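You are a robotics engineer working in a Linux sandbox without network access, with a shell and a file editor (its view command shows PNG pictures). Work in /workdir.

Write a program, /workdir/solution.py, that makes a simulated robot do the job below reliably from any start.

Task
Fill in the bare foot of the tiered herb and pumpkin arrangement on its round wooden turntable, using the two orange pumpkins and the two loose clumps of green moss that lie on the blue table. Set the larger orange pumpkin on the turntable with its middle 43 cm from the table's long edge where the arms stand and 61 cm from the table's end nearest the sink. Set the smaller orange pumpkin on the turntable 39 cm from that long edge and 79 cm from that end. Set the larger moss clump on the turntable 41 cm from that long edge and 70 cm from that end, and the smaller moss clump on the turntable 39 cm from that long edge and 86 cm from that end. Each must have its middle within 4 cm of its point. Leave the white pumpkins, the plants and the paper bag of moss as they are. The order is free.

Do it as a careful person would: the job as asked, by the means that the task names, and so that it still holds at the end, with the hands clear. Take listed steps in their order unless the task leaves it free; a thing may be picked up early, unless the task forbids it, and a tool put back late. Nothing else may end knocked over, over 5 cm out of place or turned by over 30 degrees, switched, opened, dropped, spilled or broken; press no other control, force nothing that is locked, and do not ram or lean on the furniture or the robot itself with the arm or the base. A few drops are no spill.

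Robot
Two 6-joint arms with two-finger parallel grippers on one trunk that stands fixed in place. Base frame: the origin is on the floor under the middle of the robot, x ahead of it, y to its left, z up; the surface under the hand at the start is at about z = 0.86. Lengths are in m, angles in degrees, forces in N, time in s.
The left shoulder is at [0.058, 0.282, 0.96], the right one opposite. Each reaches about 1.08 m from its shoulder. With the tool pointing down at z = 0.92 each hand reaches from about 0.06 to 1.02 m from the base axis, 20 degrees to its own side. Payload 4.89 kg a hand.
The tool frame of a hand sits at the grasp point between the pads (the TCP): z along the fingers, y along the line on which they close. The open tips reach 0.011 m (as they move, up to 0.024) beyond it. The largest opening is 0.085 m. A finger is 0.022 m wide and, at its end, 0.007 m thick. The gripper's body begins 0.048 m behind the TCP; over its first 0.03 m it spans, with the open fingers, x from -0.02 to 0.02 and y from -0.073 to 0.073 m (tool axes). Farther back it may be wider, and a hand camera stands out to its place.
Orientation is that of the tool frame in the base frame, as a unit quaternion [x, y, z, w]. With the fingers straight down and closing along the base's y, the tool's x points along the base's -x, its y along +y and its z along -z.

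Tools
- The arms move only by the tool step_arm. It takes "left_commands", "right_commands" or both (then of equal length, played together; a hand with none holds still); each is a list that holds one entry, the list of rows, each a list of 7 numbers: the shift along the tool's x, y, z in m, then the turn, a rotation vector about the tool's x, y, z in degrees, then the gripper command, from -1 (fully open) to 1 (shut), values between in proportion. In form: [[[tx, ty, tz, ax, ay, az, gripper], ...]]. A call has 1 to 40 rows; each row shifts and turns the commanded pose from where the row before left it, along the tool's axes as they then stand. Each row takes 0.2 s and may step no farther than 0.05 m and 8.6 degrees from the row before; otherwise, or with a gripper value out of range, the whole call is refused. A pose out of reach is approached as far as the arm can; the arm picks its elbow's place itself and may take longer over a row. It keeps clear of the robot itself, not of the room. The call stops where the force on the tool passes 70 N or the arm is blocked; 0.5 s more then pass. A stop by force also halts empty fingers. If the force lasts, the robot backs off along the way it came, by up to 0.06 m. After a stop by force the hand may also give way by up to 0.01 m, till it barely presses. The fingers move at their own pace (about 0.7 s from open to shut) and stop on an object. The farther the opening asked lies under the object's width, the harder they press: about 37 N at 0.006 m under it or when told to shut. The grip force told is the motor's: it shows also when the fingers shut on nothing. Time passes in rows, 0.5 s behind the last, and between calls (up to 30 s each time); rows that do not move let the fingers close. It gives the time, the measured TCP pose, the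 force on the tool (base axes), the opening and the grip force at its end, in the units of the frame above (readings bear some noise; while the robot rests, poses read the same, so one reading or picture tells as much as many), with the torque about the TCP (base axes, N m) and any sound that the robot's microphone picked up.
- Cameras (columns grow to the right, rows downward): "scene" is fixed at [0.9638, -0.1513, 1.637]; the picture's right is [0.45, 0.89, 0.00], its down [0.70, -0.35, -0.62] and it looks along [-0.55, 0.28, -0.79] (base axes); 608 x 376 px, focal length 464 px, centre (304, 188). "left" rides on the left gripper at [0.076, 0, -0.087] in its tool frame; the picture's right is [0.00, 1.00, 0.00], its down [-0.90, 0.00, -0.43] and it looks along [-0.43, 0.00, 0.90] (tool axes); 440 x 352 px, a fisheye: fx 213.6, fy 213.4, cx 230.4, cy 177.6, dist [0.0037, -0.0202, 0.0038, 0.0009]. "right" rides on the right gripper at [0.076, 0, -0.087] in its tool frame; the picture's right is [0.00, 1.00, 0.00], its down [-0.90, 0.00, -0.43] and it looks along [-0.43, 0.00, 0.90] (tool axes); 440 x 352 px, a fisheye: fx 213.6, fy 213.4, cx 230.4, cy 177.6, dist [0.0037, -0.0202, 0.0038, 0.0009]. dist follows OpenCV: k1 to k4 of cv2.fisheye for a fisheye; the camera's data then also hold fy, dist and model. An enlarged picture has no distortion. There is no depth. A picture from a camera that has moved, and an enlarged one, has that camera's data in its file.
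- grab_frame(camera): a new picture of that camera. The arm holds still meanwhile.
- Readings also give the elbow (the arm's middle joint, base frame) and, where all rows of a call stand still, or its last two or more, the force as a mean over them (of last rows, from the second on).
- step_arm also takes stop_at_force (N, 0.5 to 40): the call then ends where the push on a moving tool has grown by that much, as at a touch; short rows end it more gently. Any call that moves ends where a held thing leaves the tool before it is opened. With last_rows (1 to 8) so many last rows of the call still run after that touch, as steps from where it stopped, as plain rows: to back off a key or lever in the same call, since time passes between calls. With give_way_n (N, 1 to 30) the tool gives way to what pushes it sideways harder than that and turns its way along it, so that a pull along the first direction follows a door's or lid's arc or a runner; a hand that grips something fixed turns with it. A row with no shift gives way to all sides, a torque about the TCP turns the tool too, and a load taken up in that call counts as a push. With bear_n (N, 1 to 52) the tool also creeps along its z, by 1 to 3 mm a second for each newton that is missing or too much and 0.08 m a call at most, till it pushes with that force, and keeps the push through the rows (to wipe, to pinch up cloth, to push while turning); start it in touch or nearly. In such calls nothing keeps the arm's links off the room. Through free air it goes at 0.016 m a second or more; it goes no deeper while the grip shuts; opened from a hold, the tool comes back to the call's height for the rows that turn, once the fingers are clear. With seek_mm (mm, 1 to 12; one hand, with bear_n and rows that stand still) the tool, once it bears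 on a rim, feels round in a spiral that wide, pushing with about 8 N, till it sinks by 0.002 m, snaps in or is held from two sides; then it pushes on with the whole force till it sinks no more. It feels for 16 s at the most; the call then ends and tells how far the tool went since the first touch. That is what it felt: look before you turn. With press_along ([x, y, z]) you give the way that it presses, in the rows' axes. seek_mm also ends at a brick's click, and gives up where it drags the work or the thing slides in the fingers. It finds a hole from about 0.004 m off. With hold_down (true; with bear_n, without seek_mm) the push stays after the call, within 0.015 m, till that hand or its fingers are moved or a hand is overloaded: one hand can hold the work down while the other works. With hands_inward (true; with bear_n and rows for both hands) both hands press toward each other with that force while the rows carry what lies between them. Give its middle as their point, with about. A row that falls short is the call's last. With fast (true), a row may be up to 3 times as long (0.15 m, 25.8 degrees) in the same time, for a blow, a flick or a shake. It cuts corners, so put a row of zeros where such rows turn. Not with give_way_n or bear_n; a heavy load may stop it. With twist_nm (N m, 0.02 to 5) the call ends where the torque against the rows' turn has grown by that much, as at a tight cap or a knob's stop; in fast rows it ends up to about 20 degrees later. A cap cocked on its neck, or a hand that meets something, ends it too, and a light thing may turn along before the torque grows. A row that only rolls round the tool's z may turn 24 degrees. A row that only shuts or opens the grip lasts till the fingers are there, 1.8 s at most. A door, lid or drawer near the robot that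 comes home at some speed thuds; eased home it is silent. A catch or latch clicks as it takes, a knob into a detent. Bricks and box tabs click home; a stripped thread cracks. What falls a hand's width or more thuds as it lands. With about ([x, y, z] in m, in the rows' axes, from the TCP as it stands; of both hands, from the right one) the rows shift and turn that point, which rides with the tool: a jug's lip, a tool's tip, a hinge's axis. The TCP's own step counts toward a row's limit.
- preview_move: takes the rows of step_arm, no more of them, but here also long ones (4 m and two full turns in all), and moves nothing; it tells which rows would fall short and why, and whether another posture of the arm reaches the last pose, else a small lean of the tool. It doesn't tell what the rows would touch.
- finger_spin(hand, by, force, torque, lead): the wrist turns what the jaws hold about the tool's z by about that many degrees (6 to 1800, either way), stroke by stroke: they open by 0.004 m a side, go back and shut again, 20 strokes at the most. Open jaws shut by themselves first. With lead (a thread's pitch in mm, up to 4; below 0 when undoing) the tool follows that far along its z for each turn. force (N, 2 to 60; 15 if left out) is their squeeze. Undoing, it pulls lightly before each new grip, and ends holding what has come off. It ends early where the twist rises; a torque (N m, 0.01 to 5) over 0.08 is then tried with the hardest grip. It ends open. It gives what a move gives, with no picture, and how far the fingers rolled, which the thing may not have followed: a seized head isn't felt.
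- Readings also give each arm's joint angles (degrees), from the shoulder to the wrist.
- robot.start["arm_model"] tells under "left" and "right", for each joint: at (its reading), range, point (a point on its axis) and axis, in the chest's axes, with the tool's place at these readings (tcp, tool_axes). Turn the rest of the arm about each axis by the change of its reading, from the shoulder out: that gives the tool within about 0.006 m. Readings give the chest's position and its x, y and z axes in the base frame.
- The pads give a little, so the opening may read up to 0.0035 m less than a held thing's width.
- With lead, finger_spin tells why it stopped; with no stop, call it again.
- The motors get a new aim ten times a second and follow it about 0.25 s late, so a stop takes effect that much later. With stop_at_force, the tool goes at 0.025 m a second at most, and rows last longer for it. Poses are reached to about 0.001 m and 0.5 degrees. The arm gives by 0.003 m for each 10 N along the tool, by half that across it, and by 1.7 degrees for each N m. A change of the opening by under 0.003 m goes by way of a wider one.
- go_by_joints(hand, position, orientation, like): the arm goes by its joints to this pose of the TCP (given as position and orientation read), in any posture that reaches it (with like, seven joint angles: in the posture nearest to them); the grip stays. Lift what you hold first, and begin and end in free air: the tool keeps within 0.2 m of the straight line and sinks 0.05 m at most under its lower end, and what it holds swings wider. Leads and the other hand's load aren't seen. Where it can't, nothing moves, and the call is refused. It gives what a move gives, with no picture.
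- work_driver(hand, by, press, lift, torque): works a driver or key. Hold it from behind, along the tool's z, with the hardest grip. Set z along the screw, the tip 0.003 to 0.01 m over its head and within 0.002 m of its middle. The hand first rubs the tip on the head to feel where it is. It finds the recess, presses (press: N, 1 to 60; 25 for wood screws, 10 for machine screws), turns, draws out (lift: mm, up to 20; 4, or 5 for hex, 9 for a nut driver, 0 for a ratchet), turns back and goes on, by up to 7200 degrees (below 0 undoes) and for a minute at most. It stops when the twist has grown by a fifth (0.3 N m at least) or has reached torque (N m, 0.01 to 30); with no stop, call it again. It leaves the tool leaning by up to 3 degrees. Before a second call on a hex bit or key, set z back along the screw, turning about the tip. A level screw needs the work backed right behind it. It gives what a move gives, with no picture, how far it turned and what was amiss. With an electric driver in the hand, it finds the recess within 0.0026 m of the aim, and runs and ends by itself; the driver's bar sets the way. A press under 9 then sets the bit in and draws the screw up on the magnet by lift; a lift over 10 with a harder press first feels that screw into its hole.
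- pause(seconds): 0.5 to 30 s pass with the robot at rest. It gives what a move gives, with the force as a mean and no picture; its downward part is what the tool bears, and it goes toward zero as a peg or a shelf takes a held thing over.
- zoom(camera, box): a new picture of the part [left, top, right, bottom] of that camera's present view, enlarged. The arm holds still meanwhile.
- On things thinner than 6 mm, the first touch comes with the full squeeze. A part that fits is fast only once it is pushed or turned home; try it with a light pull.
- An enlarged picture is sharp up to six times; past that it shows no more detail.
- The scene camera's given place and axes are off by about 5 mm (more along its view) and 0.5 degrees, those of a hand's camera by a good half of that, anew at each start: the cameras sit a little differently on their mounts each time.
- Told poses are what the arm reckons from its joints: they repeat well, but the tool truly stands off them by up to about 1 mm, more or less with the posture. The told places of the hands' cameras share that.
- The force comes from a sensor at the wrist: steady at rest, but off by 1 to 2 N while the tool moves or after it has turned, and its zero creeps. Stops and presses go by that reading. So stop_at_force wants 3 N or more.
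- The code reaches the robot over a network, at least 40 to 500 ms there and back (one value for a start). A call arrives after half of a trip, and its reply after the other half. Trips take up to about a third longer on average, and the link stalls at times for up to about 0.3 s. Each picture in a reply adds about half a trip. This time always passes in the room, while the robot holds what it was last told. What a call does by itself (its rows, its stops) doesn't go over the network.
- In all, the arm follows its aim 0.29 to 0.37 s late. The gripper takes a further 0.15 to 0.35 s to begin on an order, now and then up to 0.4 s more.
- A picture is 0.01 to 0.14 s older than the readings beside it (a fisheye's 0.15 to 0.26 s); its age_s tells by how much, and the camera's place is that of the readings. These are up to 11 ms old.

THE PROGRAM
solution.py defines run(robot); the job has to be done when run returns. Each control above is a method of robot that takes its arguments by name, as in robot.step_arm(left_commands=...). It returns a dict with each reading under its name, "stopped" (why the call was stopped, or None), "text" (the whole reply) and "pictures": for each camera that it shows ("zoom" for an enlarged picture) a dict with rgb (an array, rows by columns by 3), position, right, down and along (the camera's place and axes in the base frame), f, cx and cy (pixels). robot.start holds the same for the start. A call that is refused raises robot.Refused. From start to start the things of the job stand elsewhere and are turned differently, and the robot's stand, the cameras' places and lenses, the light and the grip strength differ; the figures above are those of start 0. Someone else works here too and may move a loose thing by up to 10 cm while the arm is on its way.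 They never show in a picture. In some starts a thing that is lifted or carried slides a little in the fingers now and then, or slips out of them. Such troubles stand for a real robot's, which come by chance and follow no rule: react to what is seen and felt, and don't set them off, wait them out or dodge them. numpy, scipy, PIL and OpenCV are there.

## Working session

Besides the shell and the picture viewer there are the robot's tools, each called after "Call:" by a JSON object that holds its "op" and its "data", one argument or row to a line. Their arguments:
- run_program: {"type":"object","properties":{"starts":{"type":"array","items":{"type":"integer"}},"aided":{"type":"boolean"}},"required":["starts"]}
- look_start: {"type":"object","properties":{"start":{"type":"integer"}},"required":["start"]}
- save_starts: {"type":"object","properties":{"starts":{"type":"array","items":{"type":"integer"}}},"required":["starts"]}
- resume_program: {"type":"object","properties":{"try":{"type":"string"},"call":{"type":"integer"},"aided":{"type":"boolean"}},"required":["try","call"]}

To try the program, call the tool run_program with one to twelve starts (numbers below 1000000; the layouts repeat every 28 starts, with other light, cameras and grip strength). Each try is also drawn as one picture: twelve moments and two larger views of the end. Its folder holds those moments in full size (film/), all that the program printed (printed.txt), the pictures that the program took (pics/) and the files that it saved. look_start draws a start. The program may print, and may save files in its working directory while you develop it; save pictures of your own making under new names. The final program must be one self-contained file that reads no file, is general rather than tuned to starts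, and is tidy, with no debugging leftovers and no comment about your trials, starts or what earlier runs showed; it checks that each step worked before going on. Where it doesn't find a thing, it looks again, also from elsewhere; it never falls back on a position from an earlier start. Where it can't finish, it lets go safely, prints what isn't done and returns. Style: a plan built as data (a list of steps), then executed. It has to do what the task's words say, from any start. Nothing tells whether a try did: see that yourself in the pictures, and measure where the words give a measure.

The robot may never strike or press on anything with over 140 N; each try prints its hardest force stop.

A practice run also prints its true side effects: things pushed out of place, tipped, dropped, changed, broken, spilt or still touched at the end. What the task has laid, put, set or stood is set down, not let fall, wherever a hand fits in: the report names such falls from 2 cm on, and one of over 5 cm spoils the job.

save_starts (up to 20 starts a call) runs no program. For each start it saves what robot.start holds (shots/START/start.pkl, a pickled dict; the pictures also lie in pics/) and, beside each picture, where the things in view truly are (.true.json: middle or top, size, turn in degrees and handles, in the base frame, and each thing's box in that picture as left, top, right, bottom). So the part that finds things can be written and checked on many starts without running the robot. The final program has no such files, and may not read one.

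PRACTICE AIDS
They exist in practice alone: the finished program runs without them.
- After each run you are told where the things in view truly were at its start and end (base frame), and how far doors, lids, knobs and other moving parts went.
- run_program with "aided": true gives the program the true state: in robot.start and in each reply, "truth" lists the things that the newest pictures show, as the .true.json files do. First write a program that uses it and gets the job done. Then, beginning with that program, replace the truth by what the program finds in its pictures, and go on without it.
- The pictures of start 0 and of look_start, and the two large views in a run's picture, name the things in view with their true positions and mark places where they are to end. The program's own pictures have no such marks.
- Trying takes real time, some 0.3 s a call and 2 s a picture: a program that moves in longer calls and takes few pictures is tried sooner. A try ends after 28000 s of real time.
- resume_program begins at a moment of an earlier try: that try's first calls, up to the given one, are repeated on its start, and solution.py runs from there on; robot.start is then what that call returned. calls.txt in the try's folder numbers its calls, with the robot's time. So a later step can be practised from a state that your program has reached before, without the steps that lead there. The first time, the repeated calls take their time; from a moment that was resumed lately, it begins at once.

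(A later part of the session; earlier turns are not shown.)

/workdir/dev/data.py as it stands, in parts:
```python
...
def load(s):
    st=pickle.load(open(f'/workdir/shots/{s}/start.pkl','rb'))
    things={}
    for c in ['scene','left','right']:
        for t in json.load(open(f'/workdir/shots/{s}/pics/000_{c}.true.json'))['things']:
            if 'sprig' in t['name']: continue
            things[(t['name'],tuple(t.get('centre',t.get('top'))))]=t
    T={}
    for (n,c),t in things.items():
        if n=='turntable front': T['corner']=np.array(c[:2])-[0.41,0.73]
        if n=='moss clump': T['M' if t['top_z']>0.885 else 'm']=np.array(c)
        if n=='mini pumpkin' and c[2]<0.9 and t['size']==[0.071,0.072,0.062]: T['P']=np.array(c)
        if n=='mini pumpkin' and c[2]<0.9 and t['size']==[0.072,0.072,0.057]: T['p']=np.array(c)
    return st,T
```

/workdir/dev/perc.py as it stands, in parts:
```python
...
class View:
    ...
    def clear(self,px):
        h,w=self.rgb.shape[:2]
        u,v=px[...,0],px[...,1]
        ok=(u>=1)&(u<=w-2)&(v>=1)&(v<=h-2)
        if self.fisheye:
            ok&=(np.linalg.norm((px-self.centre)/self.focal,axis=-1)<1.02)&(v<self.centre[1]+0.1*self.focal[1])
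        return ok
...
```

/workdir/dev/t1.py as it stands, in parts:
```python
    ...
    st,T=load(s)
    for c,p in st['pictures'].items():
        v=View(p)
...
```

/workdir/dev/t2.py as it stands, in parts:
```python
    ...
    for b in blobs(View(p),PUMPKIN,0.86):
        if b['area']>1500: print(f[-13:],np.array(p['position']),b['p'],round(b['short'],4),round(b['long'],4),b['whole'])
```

```bash
cd /workdir; cat > solution.py <<'E'
"""Set two orange pumpkins and two moss clumps on the bare foot of the turntable.

The table's edges and the four things are found with the hand cameras. Each thing is
looked at again just before it is gripped, set down by touch and checked where it lies.
"""
from dataclasses import dataclass

import cv2
import numpy as np
from scipy.spatial.transform import Rotation

# ---------------------------------------------------------------- the room and the robot

TABLE_Z = 0.86
DECK_Z = TABLE_Z + 0.05        # top of the turntable
HOVER_Z = DECK_Z + 0.10        # an empty hand passes over all loose things
CARRY_GAP = 0.03               # between a carried thing and the turntable
PLANTS_FROM_EDGE = 0.40        # looking hands stay this near to the table's long edge

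SIDE = {"left": 1.0, "right": -1.0}
FULL_OPENING = 0.085
CAMERA_BACK = 0.076            # the hand camera rides this far behind the fingers
CAMERA_UP = 0.087
DOWN = Rotation.from_quat([0.0, 1.0, 0.0, 0.0])
PARKED = (0.33, 0.60, 1.15)    # y toward the hand's own side
LOOKOUTS = [                   # where both hands look from, until all is found
    {"left": (0.38, 0.36, 1.20), "right": (0.38, -0.36, 1.20)},
    {"left": (0.52, 0.55, 1.22), "right": (0.50, -0.08, 1.22)},
    {"left": (0.48, 0.10, 1.22), "right": (0.50, -0.55, 1.22)},
    {"left": (0.30, 0.22, 1.28), "right": (0.28, -0.62, 1.28)},
]

ATTEMPTS = 6                   # for each thing
AIM = 0.02                     # a thing farther than this from its point is set again
TOLERANCE = 0.04


@dataclass(frozen=True)
class Kind:
    """How a sort of thing looks and how it is held."""
    name: str
    hue: tuple          # degrees
    saturation: float   # least median saturation
    width: tuple        # least and greatest
    middle: float       # height of its middle over its foot
    soft: bool


PUMPKIN = Kind("orange pumpkin", (8, 40), 0.69, (0.055, 0.092), 0.026, soft=False)
MOSS = Kind("moss clump", (48, 90), 0.78, (0.022, 0.068), 0.013, soft=True)
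GRIP_HEIGHT = 0.027            # of the TCP over a thing's foot; shut tips just clear the ground

# The low moss goes first, so that no pumpkin stands in the fingers' way.
PLAN = [
    {"do": "find_table"},
    {"do": "find_pair", "kind": PUMPKIN},
    {"do": "find_pair", "kind": MOSS},
    {"do": "put", "name": "larger moss clump", "from_edge": 0.41, "from_end": 0.70},
    {"do": "put", "name": "smaller moss clump", "from_edge": 0.39, "from_end": 0.86},
    {"do": "put", "name": "larger orange pumpkin", "from_edge": 0.43, "from_end": 0.61},
    {"do": "put", "name": "smaller orange pumpkin", "from_edge": 0.39, "from_end": 0.79},
    {"do": "inspect"},
]


class Trouble(Exception):
    """A step did not work."""


def distance(a, b):
    """Distance of two points seen from above."""
    return float(np.hypot(a[0] - b[0], a[1] - b[1]))


def heading(degrees):
    return np.array([np.cos(np.radians(degrees)), np.sin(np.radians(degrees))])


# ---------------------------------------------------------------- seeing

@dataclass
class Sighting:
    """A blob of a thing's colour: the ray through its middle and the angles that it spans."""
    kind: Kind
    origin: np.ndarray
    ray: np.ndarray
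    spans: np.ndarray   # short and long
    whole: bool

    def range(self, level):
        return (level + self.kind.middle - self.origin[2]) / self.ray[2]

    def middle(self, level):
        return self.origin + self.ray * self.range(level)

    def widths(self, level):
        return self.spans * self.range(level)

    def miss(self, point):
        return float(np.linalg.norm(np.cross(point - self.origin, self.ray)))

    def fits(self, level):
        return self.kind.width[0] < self.widths(level)[1] < self.kind.width[1]


class View:
    """A picture with its camera's geometry."""

    def __init__(self, picture):
        self.rgb = np.ascontiguousarray(picture["rgb"], dtype=np.uint8)
        self.origin = np.array(picture["position"], float)
        self.axes = np.array([picture["right"], picture["down"], picture["along"]], float)
        self.focal = np.array([picture["f"], picture.get("fy", picture["f"])], float)
        self.centre = np.array([picture["cx"], picture["cy"]], float)
        self.fisheye = picture.get("model") == "fisheye"
        self.angles = np.linspace(0.0, 1.45, 600)
        if self.fisheye:
            self.radii = self.angles * np.polyval([*picture["dist"][::-1], 1.0], self.angles ** 2)
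        else:
            self.radii = np.tan(self.angles)

    def project(self, points):
        local = (np.asarray(points, float) - self.origin) @ self.axes.T
        off = np.maximum(np.hypot(local[..., 0], local[..., 1]), 1e-9)
        radius = np.interp(np.arctan2(off, local[..., 2]), self.angles, self.radii)
        return local[..., :2] * (radius / off)[..., None] * self.focal + self.centre

    def rays(self, pixels):
        flat = (np.asarray(pixels, float) - self.centre) / self.focal
        radius = np.maximum(np.hypot(flat[..., 0], flat[..., 1]), 1e-9)
        angle = np.interp(radius, self.radii, self.angles)
        side = flat * (np.sin(angle) / radius)[..., None]
        return np.concatenate([side, np.cos(angle)[..., None]], -1) @ self.axes

    def shows(self, pixels):
        """Which pixels lie in the picture, inside the lens's circle and above the fingers."""
        size = np.array(self.rgb.shape[1::-1])
        inside = np.all((pixels >= 1) & (pixels <= size - 2), -1)
        if self.fisheye:
            flat = (pixels - self.centre) / self.focal
            inside &= (np.linalg.norm(flat, axis=-1) < 1.02) & (flat[..., 1] < 0.12)
        return inside

    def top_view(self, xs, ys, z):
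        """The colours on a level grid, and which of its cells the picture shows."""
        grid = np.stack([*np.meshgrid(xs, ys, indexing="ij"), np.full((len(xs), len(ys)), z)], -1)
        pixels = self.project(grid).astype(np.float32)
        rgb = cv2.remap(self.rgb, pixels[..., 0], pixels[..., 1], cv2.INTER_LINEAR)
        return cv2.GaussianBlur(rgb.astype(np.float32), (0, 0), 1.0), self.shows(pixels)

    def sightings(self, kind):
        """The compact, strongly coloured blobs that could be things of this kind."""
        smooth = cv2.GaussianBlur(self.rgb.astype(np.float32) / 255, (0, 0), 0.7)
        hue, saturation, value = cv2.split(cv2.cvtColor(smooth, cv2.COLOR_RGB2HSV))
        mask = (hue > kind.hue[0]) & (hue < kind.hue[1]) & (saturation > 0.62) & (value > 0.09)
        cleaned = mask.astype(np.uint8)
        for operation in (cv2.MORPH_CLOSE, cv2.MORPH_OPEN):
            cleaned = cv2.morphologyEx(cleaned, operation, np.ones((3, 3), np.uint8))
        found = []
        for contour in cv2.findContours(cleaned, cv2.RETR_EXTERNAL, cv2.CHAIN_APPROX_NONE)[0]:
            hull = cv2.convexHull(contour)
            if cv2.contourArea(contour) < max(30.0, 0.8 * cv2.contourArea(hull)):
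                continue
            inside = cv2.drawContours(np.zeros_like(cleaned), [contour], -1, 1, -1) > 0
            if np.median(saturation[inside & mask]) < kind.saturation:
                continue
            sighting = self._sighting(kind, hull[:, 0].astype(float))
            if sighting.ray[2] < -0.35 and sighting.spans[0] > 0.5 * sighting.spans[1]:
                found.append(sighting)
        return found

    def _sighting(self, kind, outline):
        """Fit an ellipse to an outline as it looks when it is faced squarely."""
        outward = outline - outline.mean(0)
        rays = self.rays(outline + 0.5 * outward / np.linalg.norm(outward, axis=1, keepdims=True))
        axis = rays.mean(0) / np.linalg.norm(rays.mean(0))
        first = np.cross(axis, self.axes[1])
        first /= np.linalg.norm(first)
        plane = np.array([first, np.cross(axis, first)])
        scale = 1000.0
        m = cv2.moments((scale * rays @ plane.T / (rays @ axis)[:, None]).astype(np.float32))
        ray = axis + np.array([m["m10"], m["m01"]]) / m["m00"] / scale @ plane
        spread = np.array([[m["mu20"], m["mu11"]], [m["mu11"], m["mu02"]]]) / m["m00"]
        spans = 4 * np.sqrt(np.abs(np.linalg.eigvalsh(spread))) / scale
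        return Sighting(kind, self.origin, ray / np.linalg.norm(ray), spans, bool(self.shows(outline).all()))


def blueness(rgb):
    """A measure of colour that shadows hardly change and a colour cast only shifts."""
    return np.log((rgb[..., 2] + 5) / (rgb[..., 0] + 5))


def edge_points(view, axis):
    """Points where, going along +x (axis 0) or +y (axis 1), the blue table top begins."""
    xs, ys = np.arange(0.05, 0.75, 0.003), np.arange(-1.0, 0.85, 0.003)
    rgb, shown = view.top_view(xs, ys, TABLE_Z)
    blue, light = blueness(rgb), rgb.mean(-1)
    core = shown & (np.hypot(xs[:, None] - 0.45, ys[None, :] - 0.5 * view.origin[1]) < 0.25)
    if core.sum() < 500:
        return np.zeros((0, 2))
    blue -= np.median(blue[core])
    table = (np.abs(blue) < 0.16) & (light > 0.45 * np.median(light[core]))
    if axis == 1:
        blue, table, shown = blue.T, table.T, shown.T

    def ahead(image, *cells):
        return np.mean([np.roll(image, -cell, 0) for cell in cells], 0)

    outside, inside = range(-6, -2), range(3, 19)
    edge = ((ahead(shown, outside[0], inside[-1]) == 1) & (ahead(table, *inside) > 0.8)
            & (ahead(blue, *outside) < -0.1) & (ahead(blue, 3) - ahead(blue, -3) > 0.1))
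    edge[:-outside[0]] = edge[-inside[-1]:] = False
    slope = np.where(edge, ahead(blue, 1) - ahead(blue, -1), 0)
    lines = np.flatnonzero(slope.max(0) > 0)
    cells = slope.argmax(0)[lines]
    return np.c_[xs[cells], ys[lines]] if axis == 0 else np.c_[xs[lines], ys[cells]]


def points_in_line(points, normals):
    """The largest set of points that lie on a line with one of these normals."""
    best = points[:0]
    for normal in normals if len(points) else ():
        order = np.argsort(points @ normal)
        offsets = points[order] @ normal
        counts = np.searchsorted(offsets, offsets + 0.012) - np.arange(len(offsets))
        if counts.max() > len(best):
            best = points[order[counts.argmax():][:counts.max()]]
    return best


@dataclass
class Table:
    """The table's corner between the arms' long edge and the sink's end, on the robot's right."""
    corner: np.ndarray
    yaw: float

    def point(self, from_edge, from_end):
        return self.corner + from_edge * heading(self.yaw) + from_end * heading(self.yaw + 90)

    def measures(self, point):
        offset = point[:2] - self.corner
        return offset @ heading(self.yaw), offset @ heading(self.yaw + 90)

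    @staticmethod
    def seen_in(views):
        edge, end = (np.vstack([edge_points(view, axis) for view in views]) for axis in (0, 1))
        edge = points_in_line(edge, [heading(angle) for angle in np.arange(-20, 20.1, 0.5)])
        if len(edge) < 120 or np.ptp(edge[:, 1]) < 0.5:
            return None
        yaw = -np.degrees(np.arctan(np.polyfit(edge[:, 1], edge[:, 0], 1)[0]))
        across, along = heading(yaw), heading(yaw + 90)
        end = points_in_line(end, [along])
        if len(end) < 40 or abs(np.median(end @ along) - np.percentile(edge @ along, 3)) > 0.12:
            return None
        return Table(np.median(edge @ across) * across + np.median(end @ along) * along, yaw)


def clutter_around(view, thing):
    """Points near a thing that differ in colour from the ground that it lies on."""
    steps = np.arange(-0.09, 0.091, 0.003)
    xs, ys = thing.middle[0] + steps, thing.middle[1] + steps
    rgb, shown = view.top_view(xs, ys, thing.middle[2])
    around = shown & (np.hypot(*np.meshgrid(steps, steps)) > thing.width / 2 + 0.01)
    if not around.any():
        return np.zeros((0, 2))
    blue, light = blueness(rgb), rgb.mean(-1)
    odd = (np.abs(blue - np.median(blue[around])) > 0.2) | (light < 0.35 * np.median(light[around]))
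    rows, columns = np.nonzero(odd & around)
    return np.c_[xs[rows], ys[columns]]


def roomiest_yaw(centre, clutter, usual, failed=()):
    """The turn of the hand, near the usual one, that keeps its open fingers off the clutter."""
    def cost(yaw):
        across, along = np.abs((clutter - centre[:2]) @ np.array([heading(yaw), heading(yaw + 90)]).T).T
        repeats = sum(abs(yaw - other) < 25 for other in failed)
        return np.count_nonzero((across < 0.022) & (along < 0.075)) + 0.3 * abs(yaw - usual) + 30 * repeats

    return min(usual + np.arange(-90.0, 91.0, 15.0), key=cost)


# ---------------------------------------------------------------- moving

class Hands:
    """The two arms, moved to base-frame poses with the fingers pointing down."""

    def __init__(self, robot):
        self.robot = robot
        self.readings = robot.start
        self.openings = dict.fromkeys(SIDE, FULL_OPENING)
        chest = np.array(robot.start["chest position"])
        self.bases = {hand: chest + robot.start["arm_model"][hand]["point"][0] for hand in SIDE}

    def position(self, hand):
        return np.array(self.readings[f"{hand}_position"], float)

    def orientation(self, hand):
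        return Rotation.from_quat(self.readings[f"{hand}_orientation"])

    def yaw(self, hand):
        return float(np.degrees((self.orientation(hand) * DOWN.inv()).as_rotvec()[2]))

    def reach(self, hand, z):
        """How far from its base the arm holds the tool upright at this height."""
        wrist_height = z + 0.242 - self.bases[hand][2]
        return float(np.hypot(np.sqrt(0.808 ** 2 - wrist_height ** 2) + 0.1, 0.127))

    def reaches(self, hand, point, z):
        return 0.245 < distance(point, self.bases[hand]) < self.reach(hand, z)

    def within_reach(self, hand, point):
        """The nearest point at the same height that the hand reaches."""
        offset = np.array(point[:2]) - self.bases[hand][:2]
        radius = np.clip(np.linalg.norm(offset), 0.25, self.reach(hand, point[2]))
        return np.array([*(self.bases[hand][:2] + offset * radius / np.linalg.norm(offset)), point[2]])

    def move_all(self, goals, stride=0.04, **options):
        """Move hands on straight lines to {hand: (position, yaw)}; tell why they stopped early."""
        legs = {}
        for hand, (position, yaw) in goals.items():
            turn = self.orientation(hand).inv() * Rotation.from_euler("z", yaw, degrees=True) * DOWN
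            legs[hand] = np.asarray(position, float) - self.position(hand), turn.as_rotvec(degrees=True)
        count = max(max(np.linalg.norm(shift) / stride, np.linalg.norm(turn) / 8) for shift, turn in legs.values())
        count = int(np.clip(np.ceil(count), 1, 40))
        for hand, (shift, turn) in legs.items():
            frames = self.orientation(hand) * Rotation.from_rotvec(
                np.outer(np.arange(count) / count, turn), degrees=True)
            options[f"{hand}_commands"] = [[[*step.tolist(), *(turn / count).tolist(), self._grip(hand)]
                                            for step in frames.inv().apply(shift / count)]]
        self.readings = self.robot.step_arm(**options)
        return self.readings["stopped"]

    def move(self, hand, position, yaw, stride=0.04):
        stopped = self.move_all({hand: (position, yaw)}, stride)
        if stopped or np.linalg.norm(self.position(hand) - position) > 0.015:
            raise Trouble(f"the {hand} hand did not get through ({stopped or 'out of reach'})")

    def rise(self, hand, z):
        here = self.position(hand)
        if here[2] < z - 0.005:
            self.move_all({hand: (self.within_reach(hand, [*here[:2], z]), self.yaw(hand))})

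    def lower(self, hand, position, yaw, force):
        """Go down slowly; tell whether something stopped the hand."""
        return bool(self.move_all({hand: (position, yaw)}, stride=0.005, stop_at_force=force))

    def set_opening(self, hand, opening):
        self.openings[hand] = opening
        self.readings = self.robot.step_arm(**{f"{hand}_commands": [[[0.0] * 6 + [self._grip(hand)]]]})

    def _grip(self, hand):
        return float(np.clip(1 - 2 * self.openings[hand] / FULL_OPENING, -1, 1))

    def holds(self, hand, kind):
        width, force = self.readings[f"{hand}_width"], self.readings[f"{hand}_grasp_force"]
        return (width > 0.004 and force > 1.2) if kind.soft else (width > 0.04 and force > 5)

    def park(self, *hands):
        goals = {hand: (np.array(PARKED) * [1, SIDE[hand], 1], 0.0) for hand in hands}
        if any(np.linalg.norm(self.position(hand) - goals[hand][0]) > 0.02 for hand in hands):
            for hand in hands:
                self.rise(hand, HOVER_Z)
            self.move_all(goals)

    def take_turn(self, hand):
        """Get the other hand out of the way, and this one up."""
        self.park(*(other for other in SIDE if other != hand))
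        self.rise(hand, HOVER_Z)

    def look(self, camera):
        return View(self.robot.grab_frame(camera=camera)["pictures"][camera])

    def look_closely(self, camera, view, point, radius):
        """An enlarged picture of a ball round a point of the camera's present view."""
        half = view.focal[0] * radius / np.linalg.norm(point - view.origin)
        centre = np.clip(view.project(point), half, np.array(view.rgb.shape[1::-1]) - half)
        box = [int(value) for value in (*(centre - half), *(centre + half))]
        return View(self.robot.zoom(camera=camera, box=box)["pictures"]["zoom"])


# ---------------------------------------------------------------- the job

@dataclass(eq=False)
class Thing:
    kind: Kind
    middle: np.ndarray          # where it was last seen
    width: float
    goal: np.ndarray = None
    lost: bool = False

    @property
    def level(self):
        return self.middle[2] - self.kind.middle

    def near_goal(self, limit):
        on_deck = abs(self.level - DECK_Z) < 0.01
        return self.goal is not None and not self.lost and on_deck and distance(self.middle, self.goal) < limit

    def outline(self):
        """Points that cover it, seen from above."""
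        steps = np.arange(-self.width / 2, self.width / 2, 0.003)
        grid = np.stack(np.meshgrid(steps, steps), -1).reshape(-1, 2)
        return self.middle[:2] + grid[np.linalg.norm(grid, axis=1) < self.width / 2]


class Job:
    def __init__(self, robot):
        self.hands = Hands(robot)
        self.table = None
        self.things = {}
        self.overviews = []

    # ------------------------------------------------------------ steps of the plan

    def find_table(self):
        views = []
        for lookout in LOOKOUTS:
            self.overviews = self.look_out(lookout)
            views += [view for view in self.overviews if view.fisheye]
            self.table = Table.seen_in(views)
            if self.table:
                print("table", self.table)
                return
        raise Trouble("the table's edges were not found")

    def find_pair(self, kind):
        """Find the two things of a kind on the table and tell the larger from the smaller."""
        for lookout in [None, *LOOKOUTS[1:], LOOKOUTS[0]]:
            places = self.candidates(self.look_out(lookout) if lookout else self.overviews, kind)[:4]
            if len(places) < 2:
                continue
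            # Where one camera can measure both, its errors drop out of the comparison.
            common = [hand for hand in SIDE if all(self.hands.reaches(hand, p, 1.2) for p in places[:2])]
            pair = []
            for place in places:
                thing = self.measure(common[0] if common else self.nearest_hand(place), kind, place)
                if thing and all(distance(thing.middle, other.middle) > 0.03 for other in pair):
                    pair.append(thing)
                if len(pair) == 2:
                    smaller, larger = sorted(pair, key=lambda thing: thing.width)
                    self.things.update({f"smaller {kind.name}": smaller, f"larger {kind.name}": larger})
                    print(kind.name, common, "larger", larger.middle.round(4), round(larger.width, 4), "smaller", smaller.middle.round(4), round(smaller.width, 4))
                    return
        raise Trouble(f"two {kind.name}s were not found")

    def put(self, name, from_edge, from_end):
        if name not in self.things:
            raise Trouble(f"the {name} was not found")
        self.things[name].goal = self.table.point(from_edge, from_end)
        self.bring_to_goal(name)

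    def inspect(self):
        """Look at everything once more, and set again what has moved since."""
        placed = {name: thing for name, thing in self.things.items() if thing.near_goal(TOLERANCE)}
        for _ in range(3 if placed else 0):
            centre = np.mean([thing.goal for thing in placed.values()], 0)
            hand = self.nearest_hand(centre)
            self.hands.take_turn(hand)
            view = self.look_from(hand, [*centre, DECK_Z + 0.22])
            moved = []
            for name, thing in placed.items():
                sighting = self.recognise(view, thing)
                if sighting and distance(sighting.middle(DECK_Z), thing.goal) < AIM + 0.005:
                    thing.middle = sighting.middle(DECK_Z)
                else:
                    moved.append(name)
            if not moved:
                return
            for name in moved:
                self.bring_to_goal(name)

    # ------------------------------------------------------------ finding things

    def nearest_hand(self, point):
        return min(SIDE, key=lambda hand: distance(point, self.hands.bases[hand]))

    def look_out(self, lookout):
        for hand in SIDE:
            self.hands.rise(hand, HOVER_Z)
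        self.hands.move_all({hand: (position, 0.0) for hand, position in lookout.items()})
        return [self.hands.look(camera) for camera in (*SIDE, "scene")]

    def look_from(self, hand, position):
        """A picture from as near to this tool position as the plants and the reach allow."""
        beyond = max(0.0, self.table.measures(np.array(position))[0] - PLANTS_FROM_EDGE)
        position = np.array(position) - [*(beyond * heading(self.table.yaw)), 0.0]
        self.hands.move(hand, self.hands.within_reach(hand, position), self.table.yaw)
        return self.hands.look(hand)

    def candidates(self, views, kind):
        """Places in front of the plants where such a thing shows, those seen most often first."""
        groups = []
        for view in views:
            for sighting in view.sightings(kind):
                place = sighting.middle(TABLE_Z)
                from_edge, from_end = self.table.measures(place)
                if (sighting.fits(TABLE_Z) or sighting.fits(DECK_Z)) and -0.02 < from_edge < 0.6 and from_end > -0.02:
                    group = next((group for group in groups if distance(group[0], place) < 0.045), None)
                    if group:
                        group.append(place)
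                    else:
                        groups.append([place])
        return [group[0] for group in sorted(groups, key=len, reverse=True)]

    def measure(self, hand, kind, place):
        """Measure a thing on the table from straight above; None if there is none."""
        self.hands.take_turn(hand)
        for _ in range(4):
            view = self.look_from(hand, [place[0] + CAMERA_BACK, place[1], TABLE_Z + 0.27])
            seen = [s for s in view.sightings(kind) if s.fits(TABLE_Z) and s.miss(place) < 0.14]
            if not seen:
                return None
            before, place = place, min(seen, key=lambda s: s.miss(place)).middle(TABLE_Z)
            if distance(place, before) < 0.03:
                for sighting in self.hands.look_closely(hand, view, place, 0.07).sightings(kind):
                    if sighting.whole and sighting.fits(TABLE_Z) and sighting.miss(place) < 0.01:
                        return Thing(kind, place, float(np.sqrt(sighting.widths(TABLE_Z).prod())))
        return None

    def twin(self, thing):
        return next(other for other in self.things.values() if other.kind is thing.kind and other is not thing)

    def recognise(self, view, thing):
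        """The sighting nearest to where the thing was, leaving out its twin."""
        twin = self.twin(thing)
        seen = [s for s in view.sightings(thing.kind)
                if (s.fits(TABLE_Z) or s.fits(DECK_Z)) and s.miss(thing.middle) < 0.16
                and s.miss(twin.middle) > min(0.035, s.miss(thing.middle))]
        return min(seen, key=lambda s: s.miss(thing.middle), default=None)

    def locate(self, thing):
        """Fix its place, and whether it is on the table or the turntable, from two sides."""
        for _ in range(3):
            hand = self.nearest_hand(thing.middle)
            self.hands.take_turn(hand)
            sightings = []
            for aside in (0.09 * SIDE[hand], 0.0):
                view = self.look_from(hand, [thing.middle[0] + 0.06, thing.middle[1] + aside, HOVER_Z + 0.06])
                sightings.append(self.recognise(view, thing))
            first, second = sightings
            if not second:
                return None
            gaps = {level: first.miss(second.middle(level)) if first else np.inf for level in (TABLE_Z, DECK_Z)}
            level = min(gaps, key=gaps.get)
            before, thing.middle = thing.middle, second.middle(level)
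            print("  locate", hand, thing.middle.round(4), {k: round(v, 4) for k, v in gaps.items()}, second.widths(level).round(4))
            if gaps[level] < 0.008 and distance(thing.middle, before) < 0.04:
                return view
        return None

    def search(self, thing):
        """Locate a thing, if need be after looking over the whole table; give a view of it."""
        thing.lost = False
        last, view = thing.middle, self.locate(thing)
        for lookout in [] if view else LOOKOUTS:
            places = [place for place in self.candidates(self.look_out(lookout), thing.kind)
                      if distance(place, self.twin(thing).middle) > 0.06]
            for place in sorted(places, key=lambda place: distance(place, last))[:2]:
                thing.middle = place
                view = self.locate(thing)
                if view:
                    return view
        if not view:
            thing.middle, thing.lost = last, True
            raise Trouble("it is nowhere to be seen")
        return view

    # ------------------------------------------------------------ moving things

    def bring_to_goal(self, name):
        thing = self.things[name]
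        failed_yaws = []
        for _ in range(ATTEMPTS):
            try:
                view = self.search(thing)
                if thing.near_goal(AIM):
                    return
                hand, target, level = self.route(thing)
                yaw = roomiest_yaw(thing.middle, clutter_around(view, thing), self.table.yaw, failed_yaws)
                print(" ", name, hand, "yaw", round(yaw), "t", self.hands.readings["time_s"])
                self.pick_up(hand, thing, yaw, failed_yaws)
                self.set_down(hand, thing, target, level)
                if thing.near_goal(AIM):
                    return
            except Trouble as trouble:
                print(f"{name}: {trouble}")
                self.let_go()
                if thing.lost:
                    break
        raise Trouble(f"the {name} could not be set at its point")

    def route(self, thing):
        """Which hand takes the thing, and where to: its goal, or a spot for the other hand."""
        def able(point):
            return [hand for hand in SIDE if self.hands.reaches(hand, point, DECK_Z + GRIP_HEIGHT + CARRY_GAP)]

        takers = sorted(able(thing.middle), key=lambda hand: distance(thing.middle, self.hands.bases[hand]))
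        if not takers:
            raise Trouble("it is out of reach")
        for hand in takers:
            if hand in able(thing.goal):
                return hand, thing.goal, DECK_Z
        others = [other.middle for other in self.things.values() if other is not thing]
        spots = [self.table.point(from_edge, from_end)
                 for from_edge in (0.12, 0.2) for from_end in np.arange(0.3, 1.0, 0.04)]
        spots = [spot for spot in spots if len(able(spot)) == 2]
        if not spots or not able(thing.goal):
            raise Trouble("its point is out of reach")
        return takers[0], max(spots, key=lambda spot: min(distance(spot, other) for other in others)), TABLE_Z

    def pick_up(self, hand, thing, yaw, failed_yaws):
        hands = self.hands
        hands.take_turn(hand)
        hands.move(hand, hands.within_reach(hand, [*thing.middle[:2], HOVER_Z]), yaw)
        hands.set_opening(hand, self.clear_opening(thing))
        hands.move(hand, [*thing.middle[:2], thing.level + 0.085], yaw)
        sighting = self.recognise(hands.look(hand), thing)
        if not sighting:
            raise Trouble("it is no longer under the hand")
        before, thing.middle = thing.middle, sighting.middle(thing.level)
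        print("  hover", thing.middle.round(4))
        if distance(thing.middle, before) > 0.015:
            raise Trouble("it has moved")

        grip = np.array([*thing.middle[:2], thing.level + GRIP_HEIGHT])
        hands.move(hand, [*grip[:2], thing.level + 0.075], yaw)
        if hands.lower(hand, grip, yaw, force=6) and hands.position(hand)[2] > grip[2] + 0.006:
            failed_yaws.append(yaw)
            raise Trouble("the fingers met something on the way down")
        sighting = self.recognise(hands.look(hand), thing)
        if not sighting or sighting.miss(thing.middle) > 0.015:
            raise Trouble("it is not between the fingers")
        print("  low", sighting.middle(thing.level).round(4), hands.position(hand))
        hands.set_opening(hand, 0.28 * thing.width if thing.kind.soft else 0.0)
        print("  grip", hands.readings[f"{hand}_width"], hands.readings[f"{hand}_grasp_force"], hands.readings[f"{hand}_wrist_force"])
        if not hands.holds(hand, thing.kind):
            failed_yaws.append(yaw)
            raise Trouble("the fingers did not get hold of it")

    @staticmethod
    def clear_opening(thing):
        return min(FULL_OPENING, thing.width + 0.025)

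    def carry(self, hand, thing, position, yaw):
        """Move a held thing, keeping track of where it would land."""
        try:
            self.hands.move(hand, position, yaw, stride=0.025)
        finally:
            thing.middle = np.array([*self.hands.position(hand)[:2], TABLE_Z + thing.kind.middle])
            print("  carry", self.hands.position(hand), self.hands.readings[f"{hand}_width"], self.hands.readings[f"{hand}_grasp_force"], self.hands.readings["time_s"])
        if not self.hands.holds(hand, thing.kind):
            raise Trouble("it slipped out of the fingers")

    def set_down(self, hand, thing, target, level):
        """Carry the thing in from the front, lower it till it rests, let go and look at it."""
        hands = self.hands
        tall = [other.outline() for other in self.things.values() if other is not thing and not other.kind.soft]
        yaw = roomiest_yaw(target, np.vstack([np.zeros((0, 2)), *tall]), self.table.yaw)
        height = DECK_Z + GRIP_HEIGHT + CARRY_GAP
        front = target - (0.11 * heading(self.table.yaw) if level == DECK_Z else 0.0)
        self.carry(hand, thing, [*hands.position(hand)[:2], height], hands.yaw(hand))
        self.carry(hand, thing, [*front, height], yaw)
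        self.carry(hand, thing, [*target, height], yaw)

        resting = level + GRIP_HEIGHT
        touched = hands.lower(hand, [*target, resting - 0.02], yaw, force=4)
        print("  touch", hands.position(hand), hands.readings[f"{hand}_width"], hands.readings[f"{hand}_grasp_force"], hands.readings[f"{hand}_wrist_force"])
        if touched and hands.position(hand)[2] > resting + 0.008 and hands.holds(hand, thing.kind):
            touched = hands.lower(hand, [*target, resting - 0.02], yaw, force=4)
            print("  touch again", hands.position(hand), hands.readings["stopped"])
        thing.middle = np.array([*target, level + thing.kind.middle])
        if not touched:
            raise Trouble("nothing bears it at its point")
        hands.set_opening(hand, self.clear_opening(thing))
        hands.rise(hand, HOVER_Z + 0.02)
        sighting = self.recognise(hands.look(hand), thing)
        if not sighting:
            thing.middle[2] = TABLE_Z + thing.kind.middle
            raise Trouble("it is not where it was set down")
        thing.middle = sighting.middle(level)
        print("  placed", thing.middle.round(4), (thing.middle[:2] - target).round(4), sighting.widths(level).round(4))

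    def let_go(self):
        """Set down whatever is still held, open the fingers and lift the hands clear."""
        hands = self.hands
        for hand in SIDE:
            if hands.holds(hand, MOSS):
                hands.lower(hand, [*hands.position(hand)[:2], TABLE_Z + 0.015], hands.yaw(hand), force=4)
                hands.set_opening(hand, FULL_OPENING)
            hands.rise(hand, HOVER_Z)
            if hands.openings[hand] < FULL_OPENING:
                hands.set_opening(hand, FULL_OPENING)

    def report(self):
        for name in (step["name"] for step in PLAN if step["do"] == "put"):
            thing = self.things.get(name)
            if thing and thing.near_goal(TOLERANCE):
                print(f"Done: the {name} is {100 * distance(thing.middle, thing.goal):.1f} cm from its point.")
            else:
                print(f"Not done: the {name} is not at its point on the turntable.")


def run(robot):
    job = Job(robot)
    for step in PLAN:
        try:
            getattr(job, step["do"])(**{key: value for key, value in step.items() if key != "do"})
        except (Trouble, robot.Refused) as trouble:
            print(f"Step '{step['do']}' failed: {trouble}")
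            job.let_go()
            if job.table is None:
                break
    job.hands.park(*SIDE)
    job.report()
E
python3 -c "import solution"
```

```text
(no output)
```

Call:
{"op": "run_program", "data": {
  "starts": [0,1,2]
}}

```text
start 0: the program ran to its end; ended at 151 s after 111 calls; force stops 0; side effects: none; picture: runs/010_start0/film.png
truly, at the start (base frame, m): mini pumpkin middle [0.454, -0.044, 0.891], turned 176.0 degrees; turntable front top [0.675, 0.12, 0.91], turned -90.0 degrees; mini pumpkin middle [0.403, 0.204, 0.888], turned -115.0 degrees; moss clump middle [0.569, -0.21, 0.874]; moss clump middle [0.479, 0.4, 0.87]; wire vine sprig middle [0.776, 0.247, 0.962], turned to 0.0 degrees (shut 0.0, open 80.0); wire vine sprig middle [0.813, 0.261, 1.029], turned to 0.0 degrees (shut 0.0, open 80.0); sage sprig middle [0.836, 0.314, 1.16], turned to -0.1 degrees (shut 0.0, open 80.0); wire vine sprig middle [0.791, 0.163, 1.017], turned to 0.0 degrees (shut 0.0, open 80.0); wire vine sprig middle [0.822, 0.264, 1.032], turned to 0.0 degrees (shut 0.0, open 80.0); wire vine sprig middle [0.827, 0.259, 1.028], turned to -0.0 degrees (shut 0.0, open 80.0); mini pumpkin middle [0.66, -0.34, 0.893], turned -27.0 degrees; wire vine sprig middle [0.849, 0.246, 1.124], turned to 0.0 degrees (shut 0.0, open 80.0); wire vine sprig middle [0.823, 0.169, 1.062], turned to 0.0 degrees (shut 0.0, open 80.0); wire vine sprig middle [0.824, 0.272, 1.01], turned to 0.0 degrees (shut 0.0, open 80.0); sage sprig middle [0.85, 0.301, 1.212], turned to -0.1 degrees (shut 0.0, open 80.0)
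truly, at the end (base frame, m): mini pumpkin middle [0.699, -0.004, 0.941], turned 176.0 degrees; turntable front top [0.675, 0.12, 0.91], turned -90.0 degrees; mini pumpkin middle [0.663, 0.178, 0.938], turned -117.0 degrees; moss clump middle [0.68, 0.086, 0.924]; moss clump middle [0.661, 0.246, 0.92]; mini pumpkin middle [0.611, -0.51, 0.893], turned -166.0 degrees; ball of twine middle [0.63, 0.67, 0.895], turned -90.0 degrees
truly, parts that move: wire vine sprig turns from 0 (shut) to 80 (open) degrees: 0 at the start, 0 to 0 on the way, 0 at the end; wire vine sprig turns from 0 (shut) to 80 (open) degrees: 0 at the start, 0 to 0 on the way, 0 at the end; sage sprig turns from 0 (shut) to 80 (open) degrees: -0.1 at the start, -0.1 to -0.1 on the way, -0.1 at the end; wire vine sprig turns from 0 (shut) to 80 (open) degrees: 0 at the start, 0 to 0 on the way, 0 at the end; wire vine sprig turns from 0 (shut) to 80 (open) degrees: 0 at the start, 0 to 0 on the way, 0 at the end; wire vine sprig turns from 0 (shut) to 80 (open) degrees: -0 at the start, -0 to -0 on the way, 0 at the end; wire vine sprig turns from 0 (shut) to 80 (open) degrees: 0 at the start, 0 to 0 on the way, 0 at the end; wire vine sprig turns from 0 (shut) to 80 (open) degrees: 0 at the start, 0 to 0 on the way, 0 at the end
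  locate right [ 0.5677 -0.2087  0.873 ] {0.86: 0.0012, 0.91: 0.0164} [0.0463 0.0556]
  larger moss clump right yaw 0 t 30.1
  hover [ 0.5685 -0.2098  0.873 ]
  low [ 0.5692 -0.2098  0.873 ] [ 0.5688 -0.2095  0.8872]
  grip 0.016 8.1 [0.1, 0.4, 0.5]
  carry [ 0.5684 -0.2098  0.9669] 0.0168 7.2 42.7
  carry [0.5666 0.0868 0.9656] 0.0168 7.3 45.8
  carry [0.6786 0.0869 0.9682] 0.0168 7.0 47.5
  touch [0.6783 0.0873 0.9349] 0.0165 7.8 [0.1, -0.3, 2.0]
  placed [0.6791 0.0858 0.923 ] [ 0.0009 -0.0009] [0.0466 0.0571]
  locate left [0.4806 0.4009 0.873 ] {0.86: 0.0031, 0.91: 0.0176} [0.0329 0.0374]
  smaller moss clump left yaw 0 t 61.4
  hover [0.4761 0.4021 0.873 ]
  low [0.4734 0.4018 0.873 ] [0.476  0.4018 0.887 ]
  grip 0.0115 3.5 [0.5, 0.6, 0.1]
  carry [0.4757 0.4016 0.9666] 0.0115 3.8 72.6
  carry [0.5481 0.2466 0.9679] 0.0115 3.5 74.8
  carry [0.6591 0.247  0.9664] 0.0115 3.5 76.5
  touch [0.658  0.2465 0.9345] 0.012 3.6 [0.5, 0.5, 2.2]
  placed [0.6591 0.2476 0.923 ] [0.0006 0.0009] [0.0316 0.038 ]
  locate right [ 0.4504 -0.0425  0.886 ] {0.86: 0.0009, 0.91: 0.0153} [0.0709 0.0742]
  larger orange pumpkin right yaw 0 t 89.9
  hover [ 0.452  -0.0435  0.886 ]
  low [ 0.4529 -0.0428  0.886 ] [ 0.4521 -0.0436  0.887 ]
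  grip 0.0725 36.8 [0.1, -0.6, -0.6]
  carry [ 0.4517 -0.0438  0.9669] 0.0725 36.7 101.0
  carry [ 0.589  -0.0032  0.9663] 0.0725 36.8 102.9
  carry [ 0.6973 -0.0043  0.9673] 0.0725 37.0 104.6
  touch [ 0.6974 -0.0034  0.9377] 0.0725 36.7 [0.4, 0.0, 1.1]
  placed [ 0.6972 -0.0041  0.936 ] [-0.0007 -0.0007] [0.073  0.0774]
  locate left [0.4024 0.2042 0.886 ] {0.86: 0.0051, 0.91: 0.0199} [0.0672 0.0704]
  smaller orange pumpkin left yaw 0 t 118.1
  hover [0.44   0.2282 0.886 ]
smaller orange pumpkin: it has moved
  locate left [0.4475 0.2302 0.886 ] {0.86: 0.0041, 0.91: 0.0193} [0.0671 0.0707]
  smaller orange pumpkin left yaw 0 t 126.3
  hover [0.4433 0.23   0.886 ]
  low [0.4384 0.2303 0.886 ] [0.443  0.2297 0.8866]
  grip 0.0735 36.9 [-0.9, 0.5, 2.1]
  carry [0.4426 0.2298 0.9664] 0.0735 36.5 136.8
  carry [0.5486 0.1762 0.9673] 0.0735 36.8 138.5
  carry [0.6579 0.1778 0.9674] 0.0735 36.6 140.2
  touch [0.658  0.1777 0.9371] 0.0735 37.0 [0.1, -0.2, 0.2]
  placed [0.6593 0.1795 0.936 ] [0.001  0.0029] [0.0658 0.071 ]
Done: the larger moss clump is 0.1 cm from its point.
Done: the smaller moss clump is 0.5 cm from its point.
Done: the larger orange pumpkin is 0.4 cm from its point.
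Done: the smaller orange pumpkin is 0.2 cm from its point.

start 1: the program ran to its end; ended at 161 s after 116 calls; force stops 0; side effects: none; picture: runs/010_start1/film.png
truly, at the start (base frame, m): mini pumpkin middle [0.385, -0.197, 0.891], turned 85.0 degrees; turntable front top [0.675, 0.12, 0.91], turned -90.0 degrees; mini pumpkin middle [0.301, 0.229, 0.888], turned -7.0 degrees; moss clump middle [0.569, -0.21, 0.874]; moss clump middle [0.479, 0.4, 0.87]; wire vine sprig middle [0.813, 0.261, 1.029], turned to 0.0 degrees (shut 0.0, open 80.0); wire vine sprig middle [0.776, 0.247, 0.962], turned to 0.0 degrees (shut 0.0, open 80.0); wire vine sprig middle [0.822, 0.264, 1.032], turned to 0.0 degrees (shut 0.0, open 80.0); sage sprig middle [0.836, 0.314, 1.16], turned to -0.1 degrees (shut 0.0, open 80.0); wire vine sprig middle [0.824, 0.272, 1.01], turned to 0.0 degrees (shut 0.0, open 80.0); wire vine sprig middle [0.827, 0.259, 1.028], turned to -0.0 degrees (shut 0.0, open 80.0); wire vine sprig middle [0.825, 0.291, 0.995], turned to 0.0 degrees (shut 0.0, open 80.0); wire vine sprig middle [0.85, 0.287, 1.086], turned to 0.0 degrees (shut 0.0, open 80.0); wire vine sprig middle [0.822, 0.25, 0.998], turned to 0.0 degrees (shut 0.0, open 80.0); wire vine sprig middle [0.838, 0.235, 1.048], turned to -0.0 degrees (shut 0.0, open 80.0); wire vine sprig middle [0.849, 0.246, 1.124], turned to 0.0 degrees (shut 0.0, open 80.0)
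truly, at the end (base frame, m): mini pumpkin middle [0.695, -0.006, 0.941], turned 86.0 degrees; turntable front top [0.675, 0.12, 0.91], turned -90.0 degrees; mini pumpkin middle [0.658, 0.174, 0.938], turned -9.0 degrees; moss clump middle [0.677, 0.082, 0.924]; moss clump middle [0.658, 0.243, 0.92]; mini pumpkin middle [0.611, -0.51, 0.893], turned -166.0 degrees; ball of twine middle [0.63, 0.67, 0.895], turned -90.0 degrees; oregano cutting middle [0.621, 0.82, 0.868], turned -90.0 degrees
truly, parts that move: wire vine sprig turns from 0 (shut) to 80 (open) degrees: 0 at the start, 0 to 0 on the way, 0 at the end; wire vine sprig turns from 0 (shut) to 80 (open) degrees: 0 at the start, 0 to 0 on the way, 0 at the end; wire vine sprig turns from 0 (shut) to 80 (open) degrees: 0 at the start, 0 to 0 on the way, 0 at the end; sage sprig turns from 0 (shut) to 80 (open) degrees: -0.1 at the start, -0.1 to 0 on the way, 0 at the end; wire vine sprig turns from 0 (shut) to 80 (open) degrees: 0 at the start, 0 to 0 on the way, 0 at the end; wire vine sprig turns from 0 (shut) to 80 (open) degrees: -0 at the start, -0 to -0 on the way, 0 at the end; wire vine sprig turns from 0 (shut) to 80 (open) degrees: 0 at the start, 0 to 0 on the way, 0 at the end; wire vine sprig turns from 0 (shut) to 80 (open) degrees: 0 at the start, 0 to 0 on the way, 0 at the end
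ate right [ 0.569  -0.2119  0.873 ] {0.86: 0.0013, 0.91: 0.0162} [0.0461 0.0552]
  larger moss clump right yaw 0 t 32.5
  hover [ 0.5693 -0.2118  0.873 ]
  low [ 0.5695 -0.2117  0.873 ] [ 0.5696 -0.212   0.8872]
  grip 0.0168 7.0 [-1.1, 0.0, 0.3]
  carry [ 0.5696 -0.212   0.9667] 0.0168 6.9 44.8
  carry [0.5653 0.0844 0.9654] 0.0168 6.9 47.9
  carry [0.6761 0.0837 0.9682] 0.0168 7.0 49.6
  touch [0.6767 0.0837 0.9354] 0.0172 7.5 [-0.3, 0.1, 2.4]
  placed [0.6776 0.0801 0.923 ] [ 0.0015 -0.0042] [0.0471 0.0573]
  locate left [0.4802 0.4006 0.873 ] {0.86: 0.0031, 0.91: 0.0177} [0.0335 0.0391]
  smaller moss clump left yaw 0 t 63.5
  hover [0.4783 0.4029 0.873 ]
smaller moss clump: it is not between the fingers
  locate left [0.4797 0.4007 0.873 ] {0.86: 0.004, 0.91: 0.0185} [0.0338 0.0389]
  smaller moss clump left yaw 0 t 78.0
  hover [0.4785 0.4032 0.873 ]
  low [0.4757 0.4022 0.873 ] [0.4783 0.4037 0.8864]
  grip 0.0104 4.7 [0.1, 0.0, 0.0]
  carry [0.4782 0.4035 0.968 ] 0.0104 4.7 89.0
  carry [0.547  0.2437 0.9669] 0.0104 4.6 91.1
  carry [0.6559 0.2456 0.9671] 0.0104 4.3 92.8
  touch [0.6559 0.2447 0.9352] 0.0104 5.4 [0.3, 0.4, 1.5]
  placed [0.6574 0.2469 0.923 ] [0.0015 0.0027] [0.0327 0.0399]
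  locate right [ 0.3842 -0.199   0.886 ] {0.86: 0.0009, 0.91: 0.0152} [0.0723 0.0755]
  larger orange pumpkin right yaw 0 t 105.5
  hover [ 0.3858 -0.1989  0.886 ]
  low [ 0.3852 -0.1983  0.886 ] [ 0.3869 -0.1989  0.8876]
  grip 0.0713 36.0 [-1.1, -0.8, 3.4]
  carry [ 0.3865 -0.1988  0.9673] 0.0713 35.5 116.4
  carry [ 0.5865 -0.0057  0.9667] 0.0713 35.1 119.5
  carry [ 0.697  -0.0053  0.9676] 0.0713 35.0 121.2
  touch [ 0.6959 -0.0057  0.9383] 0.0713 35.8 [0.2, 1.3, 1.6]
  placed [ 0.6952 -0.0085  0.936 ] [-0.0009 -0.0027] [0.073 0.076]
  locate left [0.3006 0.2273 0.886 ] {0.86: 0.004, 0.91: 0.019} [0.0693 0.0764]
  smaller orange pumpkin left yaw 0 t 134.7
  hover [0.2992 0.2307 0.886 ]
  low [0.2973 0.2288 0.886 ] [0.2998 0.2305 0.8865]
  grip 0.0715 36.2 [0.0, 0.1, 0.3]
  carry [0.2988 0.2305 0.9667] 0.0715 35.7 146.2
  carry [0.5466 0.1732 0.9665] 0.0715 35.6 149.1
  carry [0.656  0.1744 0.9662] 0.0715 35.3 150.8
  touch [0.6563 0.1735 0.9432] 0.0715 35.9 [0.2, 0.0, 1.2]
  placed [0.6578 0.1761 0.936 ] [0.0019 0.0018] [0.0706 0.0731]
Done: the larger moss clump is 0.3 cm from its point.
Done: the smaller moss clump is 0.2 cm from its point.
Done: the larger orange pumpkin is 0.1 cm from its point.
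Done: the smaller orange pumpkin is 0.2 cm from its point.

start 2: the program ran to its end; ended at 172 s after 110 calls; force stops 0; side effects: none; picture: runs/010_start2/film.png
truly, at the start (base frame, m): mini pumpkin middle [0.588, 0.001, 0.891], turned -90.0 degrees; turntable front top [0.725, 0.17, 0.91], turned -90.0 degrees; mini pumpkin middle [0.53, 0.241, 0.888], turned 8.0 degrees; moss clump middle [0.619, -0.16, 0.874]; moss clump middle [0.529, 0.45, 0.87]; mini pumpkin middle [0.71, -0.29, 0.893], turned -27.0 degrees; wire vine sprig middle [0.841, 0.213, 1.017], turned to 0.0 degrees (shut 0.0, open 80.0); wire vine sprig middle [0.826, 0.297, 0.962], turned to 0.0 degrees (shut 0.0, open 80.0); wire vine sprig middle [0.863, 0.311, 1.029], turned to 0.0 degrees (shut 0.0, open 80.0); wire vine sprig middle [0.873, 0.219, 1.062], turned to 0.0 degrees (shut 0.0, open 80.0); wire vine sprig middle [0.872, 0.314, 1.032], turned to 0.0 degrees (shut 0.0, open 80.0); sage sprig middle [0.886, 0.364, 1.16], turned to -0.1 degrees (shut 0.0, open 80.0); wire vine sprig middle [0.87, 0.213, 1.042], turned to 0.0 degrees (shut 0.0, open 80.0); mini pumpkin middle [0.829, 0.246, 0.942], turned -82.0 degrees; wire vine sprig middle [0.877, 0.309, 1.028], turned to -0.0 degrees (shut 0.0, open 80.0); wire vine sprig middle [0.857, 0.206, 0.992], turned to 0.0 degrees (shut 0.0, open 80.0)
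truly, at the end (base frame, m): mini pumpkin middle [0.748, 0.053, 0.941], turned -87.0 degrees; turntable front top [0.725, 0.17, 0.91], turned -90.0 degrees; mini pumpkin middle [0.707, 0.234, 0.938], turned 8.0 degrees; moss clump middle [0.725, 0.143, 0.924]; moss clump middle [0.706, 0.304, 0.92]; mini pumpkin middle [0.661, -0.46, 0.893], turned -166.0 degrees; ball of twine middle [0.68, 0.72, 0.895], turned -90.0 degrees
truly, parts that move: wire vine sprig turns from 0 (shut) to 80 (open) degrees: 0 at the start, 0 to 0 on the way, 0 at the end; wire vine sprig turns from 0 (shut) to 80 (open) degrees: 0 at the start, 0 to 0 on the way, 0 at the end; wire vine sprig turns from 0 (shut) to 80 (open) degrees: 0 at the start, 0 to 0 on the way, 0 at the end; wire vine sprig turns from 0 (shut) to 80 (open) degrees: 0 at the start, 0 to 0 on the way, 0 at the end; wire vine sprig turns from 0 (shut) to 80 (open) degrees: 0 at the start, 0 to 0 on the way, 0 at the end; sage sprig turns from 0 (shut) to 80 (open) degrees: -0.1 at the start, -0.1 to 0 on the way, -0.1 at the end; wire vine sprig turns from 0 (shut) to 80 (open) degrees: 0 at the start, 0 to 0 on the way, 0 at the end; wire vine sprig turns from 0 (shut) to 80 (open) degrees: -0 at the start, -0 to -0 on the way, 0 at the end
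5271 0.4512 0.873 ] 0.0401
  locate right [ 0.6197 -0.156   0.873 ] {0.86: 0.0018, 0.91: 0.0165} [0.0448 0.0534]
  larger moss clump right yaw 0 t 38.8
  hover [ 0.6187 -0.1566  0.873 ]
  low [ 0.6174 -0.1562  0.873 ] [ 0.6192 -0.1564  0.8865]
  grip 0.0166 6.9 [0.0, -0.2, 0.5]
  carry [ 0.6191 -0.1565  0.9663] 0.0166 7.0 53.5
  carry [0.6135 0.1441 0.968 ] 0.0166 7.0 57.0
  carry [0.7245 0.1442 0.9673] 0.0166 7.0 58.9
  touch [0.7248 0.1438 0.9345] 0.0166 7.2 [0.1, -0.5, 1.2]
  placed [0.7239 0.1461 0.923 ] [-0.0002  0.0023] [0.0445 0.0551]
  locate left [0.527  0.4519 0.873 ] {0.86: 0.0006, 0.91: 0.0156} [0.0338 0.0391]
  smaller moss clump left yaw 0 t 75.3
  hover [0.5269 0.4516 0.873 ]
  low [0.523  0.4502 0.873 ] [0.5275 0.452  0.8877]
  grip 0.0126 3.6 [-0.1, -0.1, -0.1]
  carry [0.5272 0.4518 0.9662] 0.0126 3.3 88.9
  carry [0.5955 0.3038 0.9667] 0.0126 3.3 91.2
  carry [0.704  0.3037 0.967 ] 0.0126 3.2 93.1
  touch [0.7041 0.3038 0.9345] 0.0126 3.4 [-0.1, 0.2, 1.8]
  placed [0.7033 0.3053 0.923 ] [-0.0009  0.0014] [0.0331 0.0398]
  locate left [0.5849 0.0018 0.886 ] {0.86: 0.0015, 0.91: 0.0142} [0.0713 0.0749]
  larger orange pumpkin left yaw 0 t 103.8
  hover [0.5631 0.0539 0.886 ]
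larger orange pumpkin: it has moved
  locate left [0.5624 0.053  0.886 ] {0.86: 0.0016, 0.91: 0.0149} [0.071  0.0742]
  larger orange pumpkin left yaw 0 t 115.4
  hover [0.5631 0.0524 0.886 ]
  low [0.5633 0.0523 0.886 ] [0.5632 0.0516 0.8871]
  grip 0.0707 29.3 [-0.1, 0.0, 2.5]
  carry [0.5629 0.0516 0.9671] 0.0707 28.7 129.0
  carry [0.6337 0.0544 0.9663] 0.0707 29.2 130.6
  carry [0.744  0.0547 0.9664] 0.0707 28.9 132.4
  touch [0.7444 0.0534 0.941 ] 0.0707 29.1 [0.5, -0.7, 0.7]
  placed [0.7458 0.0532 0.936 ] [ 0.0018 -0.0006] [0.073  0.0767]
  locate left [0.5287 0.242  0.886 ] {0.86: 0.0014, 0.91: 0.0168} [0.0696 0.0729]
  smaller orange pumpkin left yaw 0 t 143.1
  hover [0.5271 0.2423 0.886 ]
  low [0.5255 0.2422 0.886 ] [0.5274 0.2428 0.8871]
  grip 0.071 30.0 [-0.3, 0.2, 2.3]
  carry [0.5273 0.2428 0.9657] 0.071 30.2 156.2
  carry [0.5941 0.2343 0.9672] 0.071 30.1 157.7
  carry [0.7044 0.2329 0.967 ] 0.071 29.8 159.6
  touch [0.7041 0.2337 0.9374] 0.071 29.8 [0.6, 0.0, 0.1]
  placed [0.7045 0.2342 0.936 ] [0.0003 0.0003] [0.0703 0.074 ]
Done: the larger moss clump is 0.0 cm from its point.
Done: the smaller moss clump is 0.1 cm from its point.
Done: the larger orange pumpkin is 0.2 cm from its point.
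Done: the smaller orange pumpkin is 0.1 cm from its point.
```

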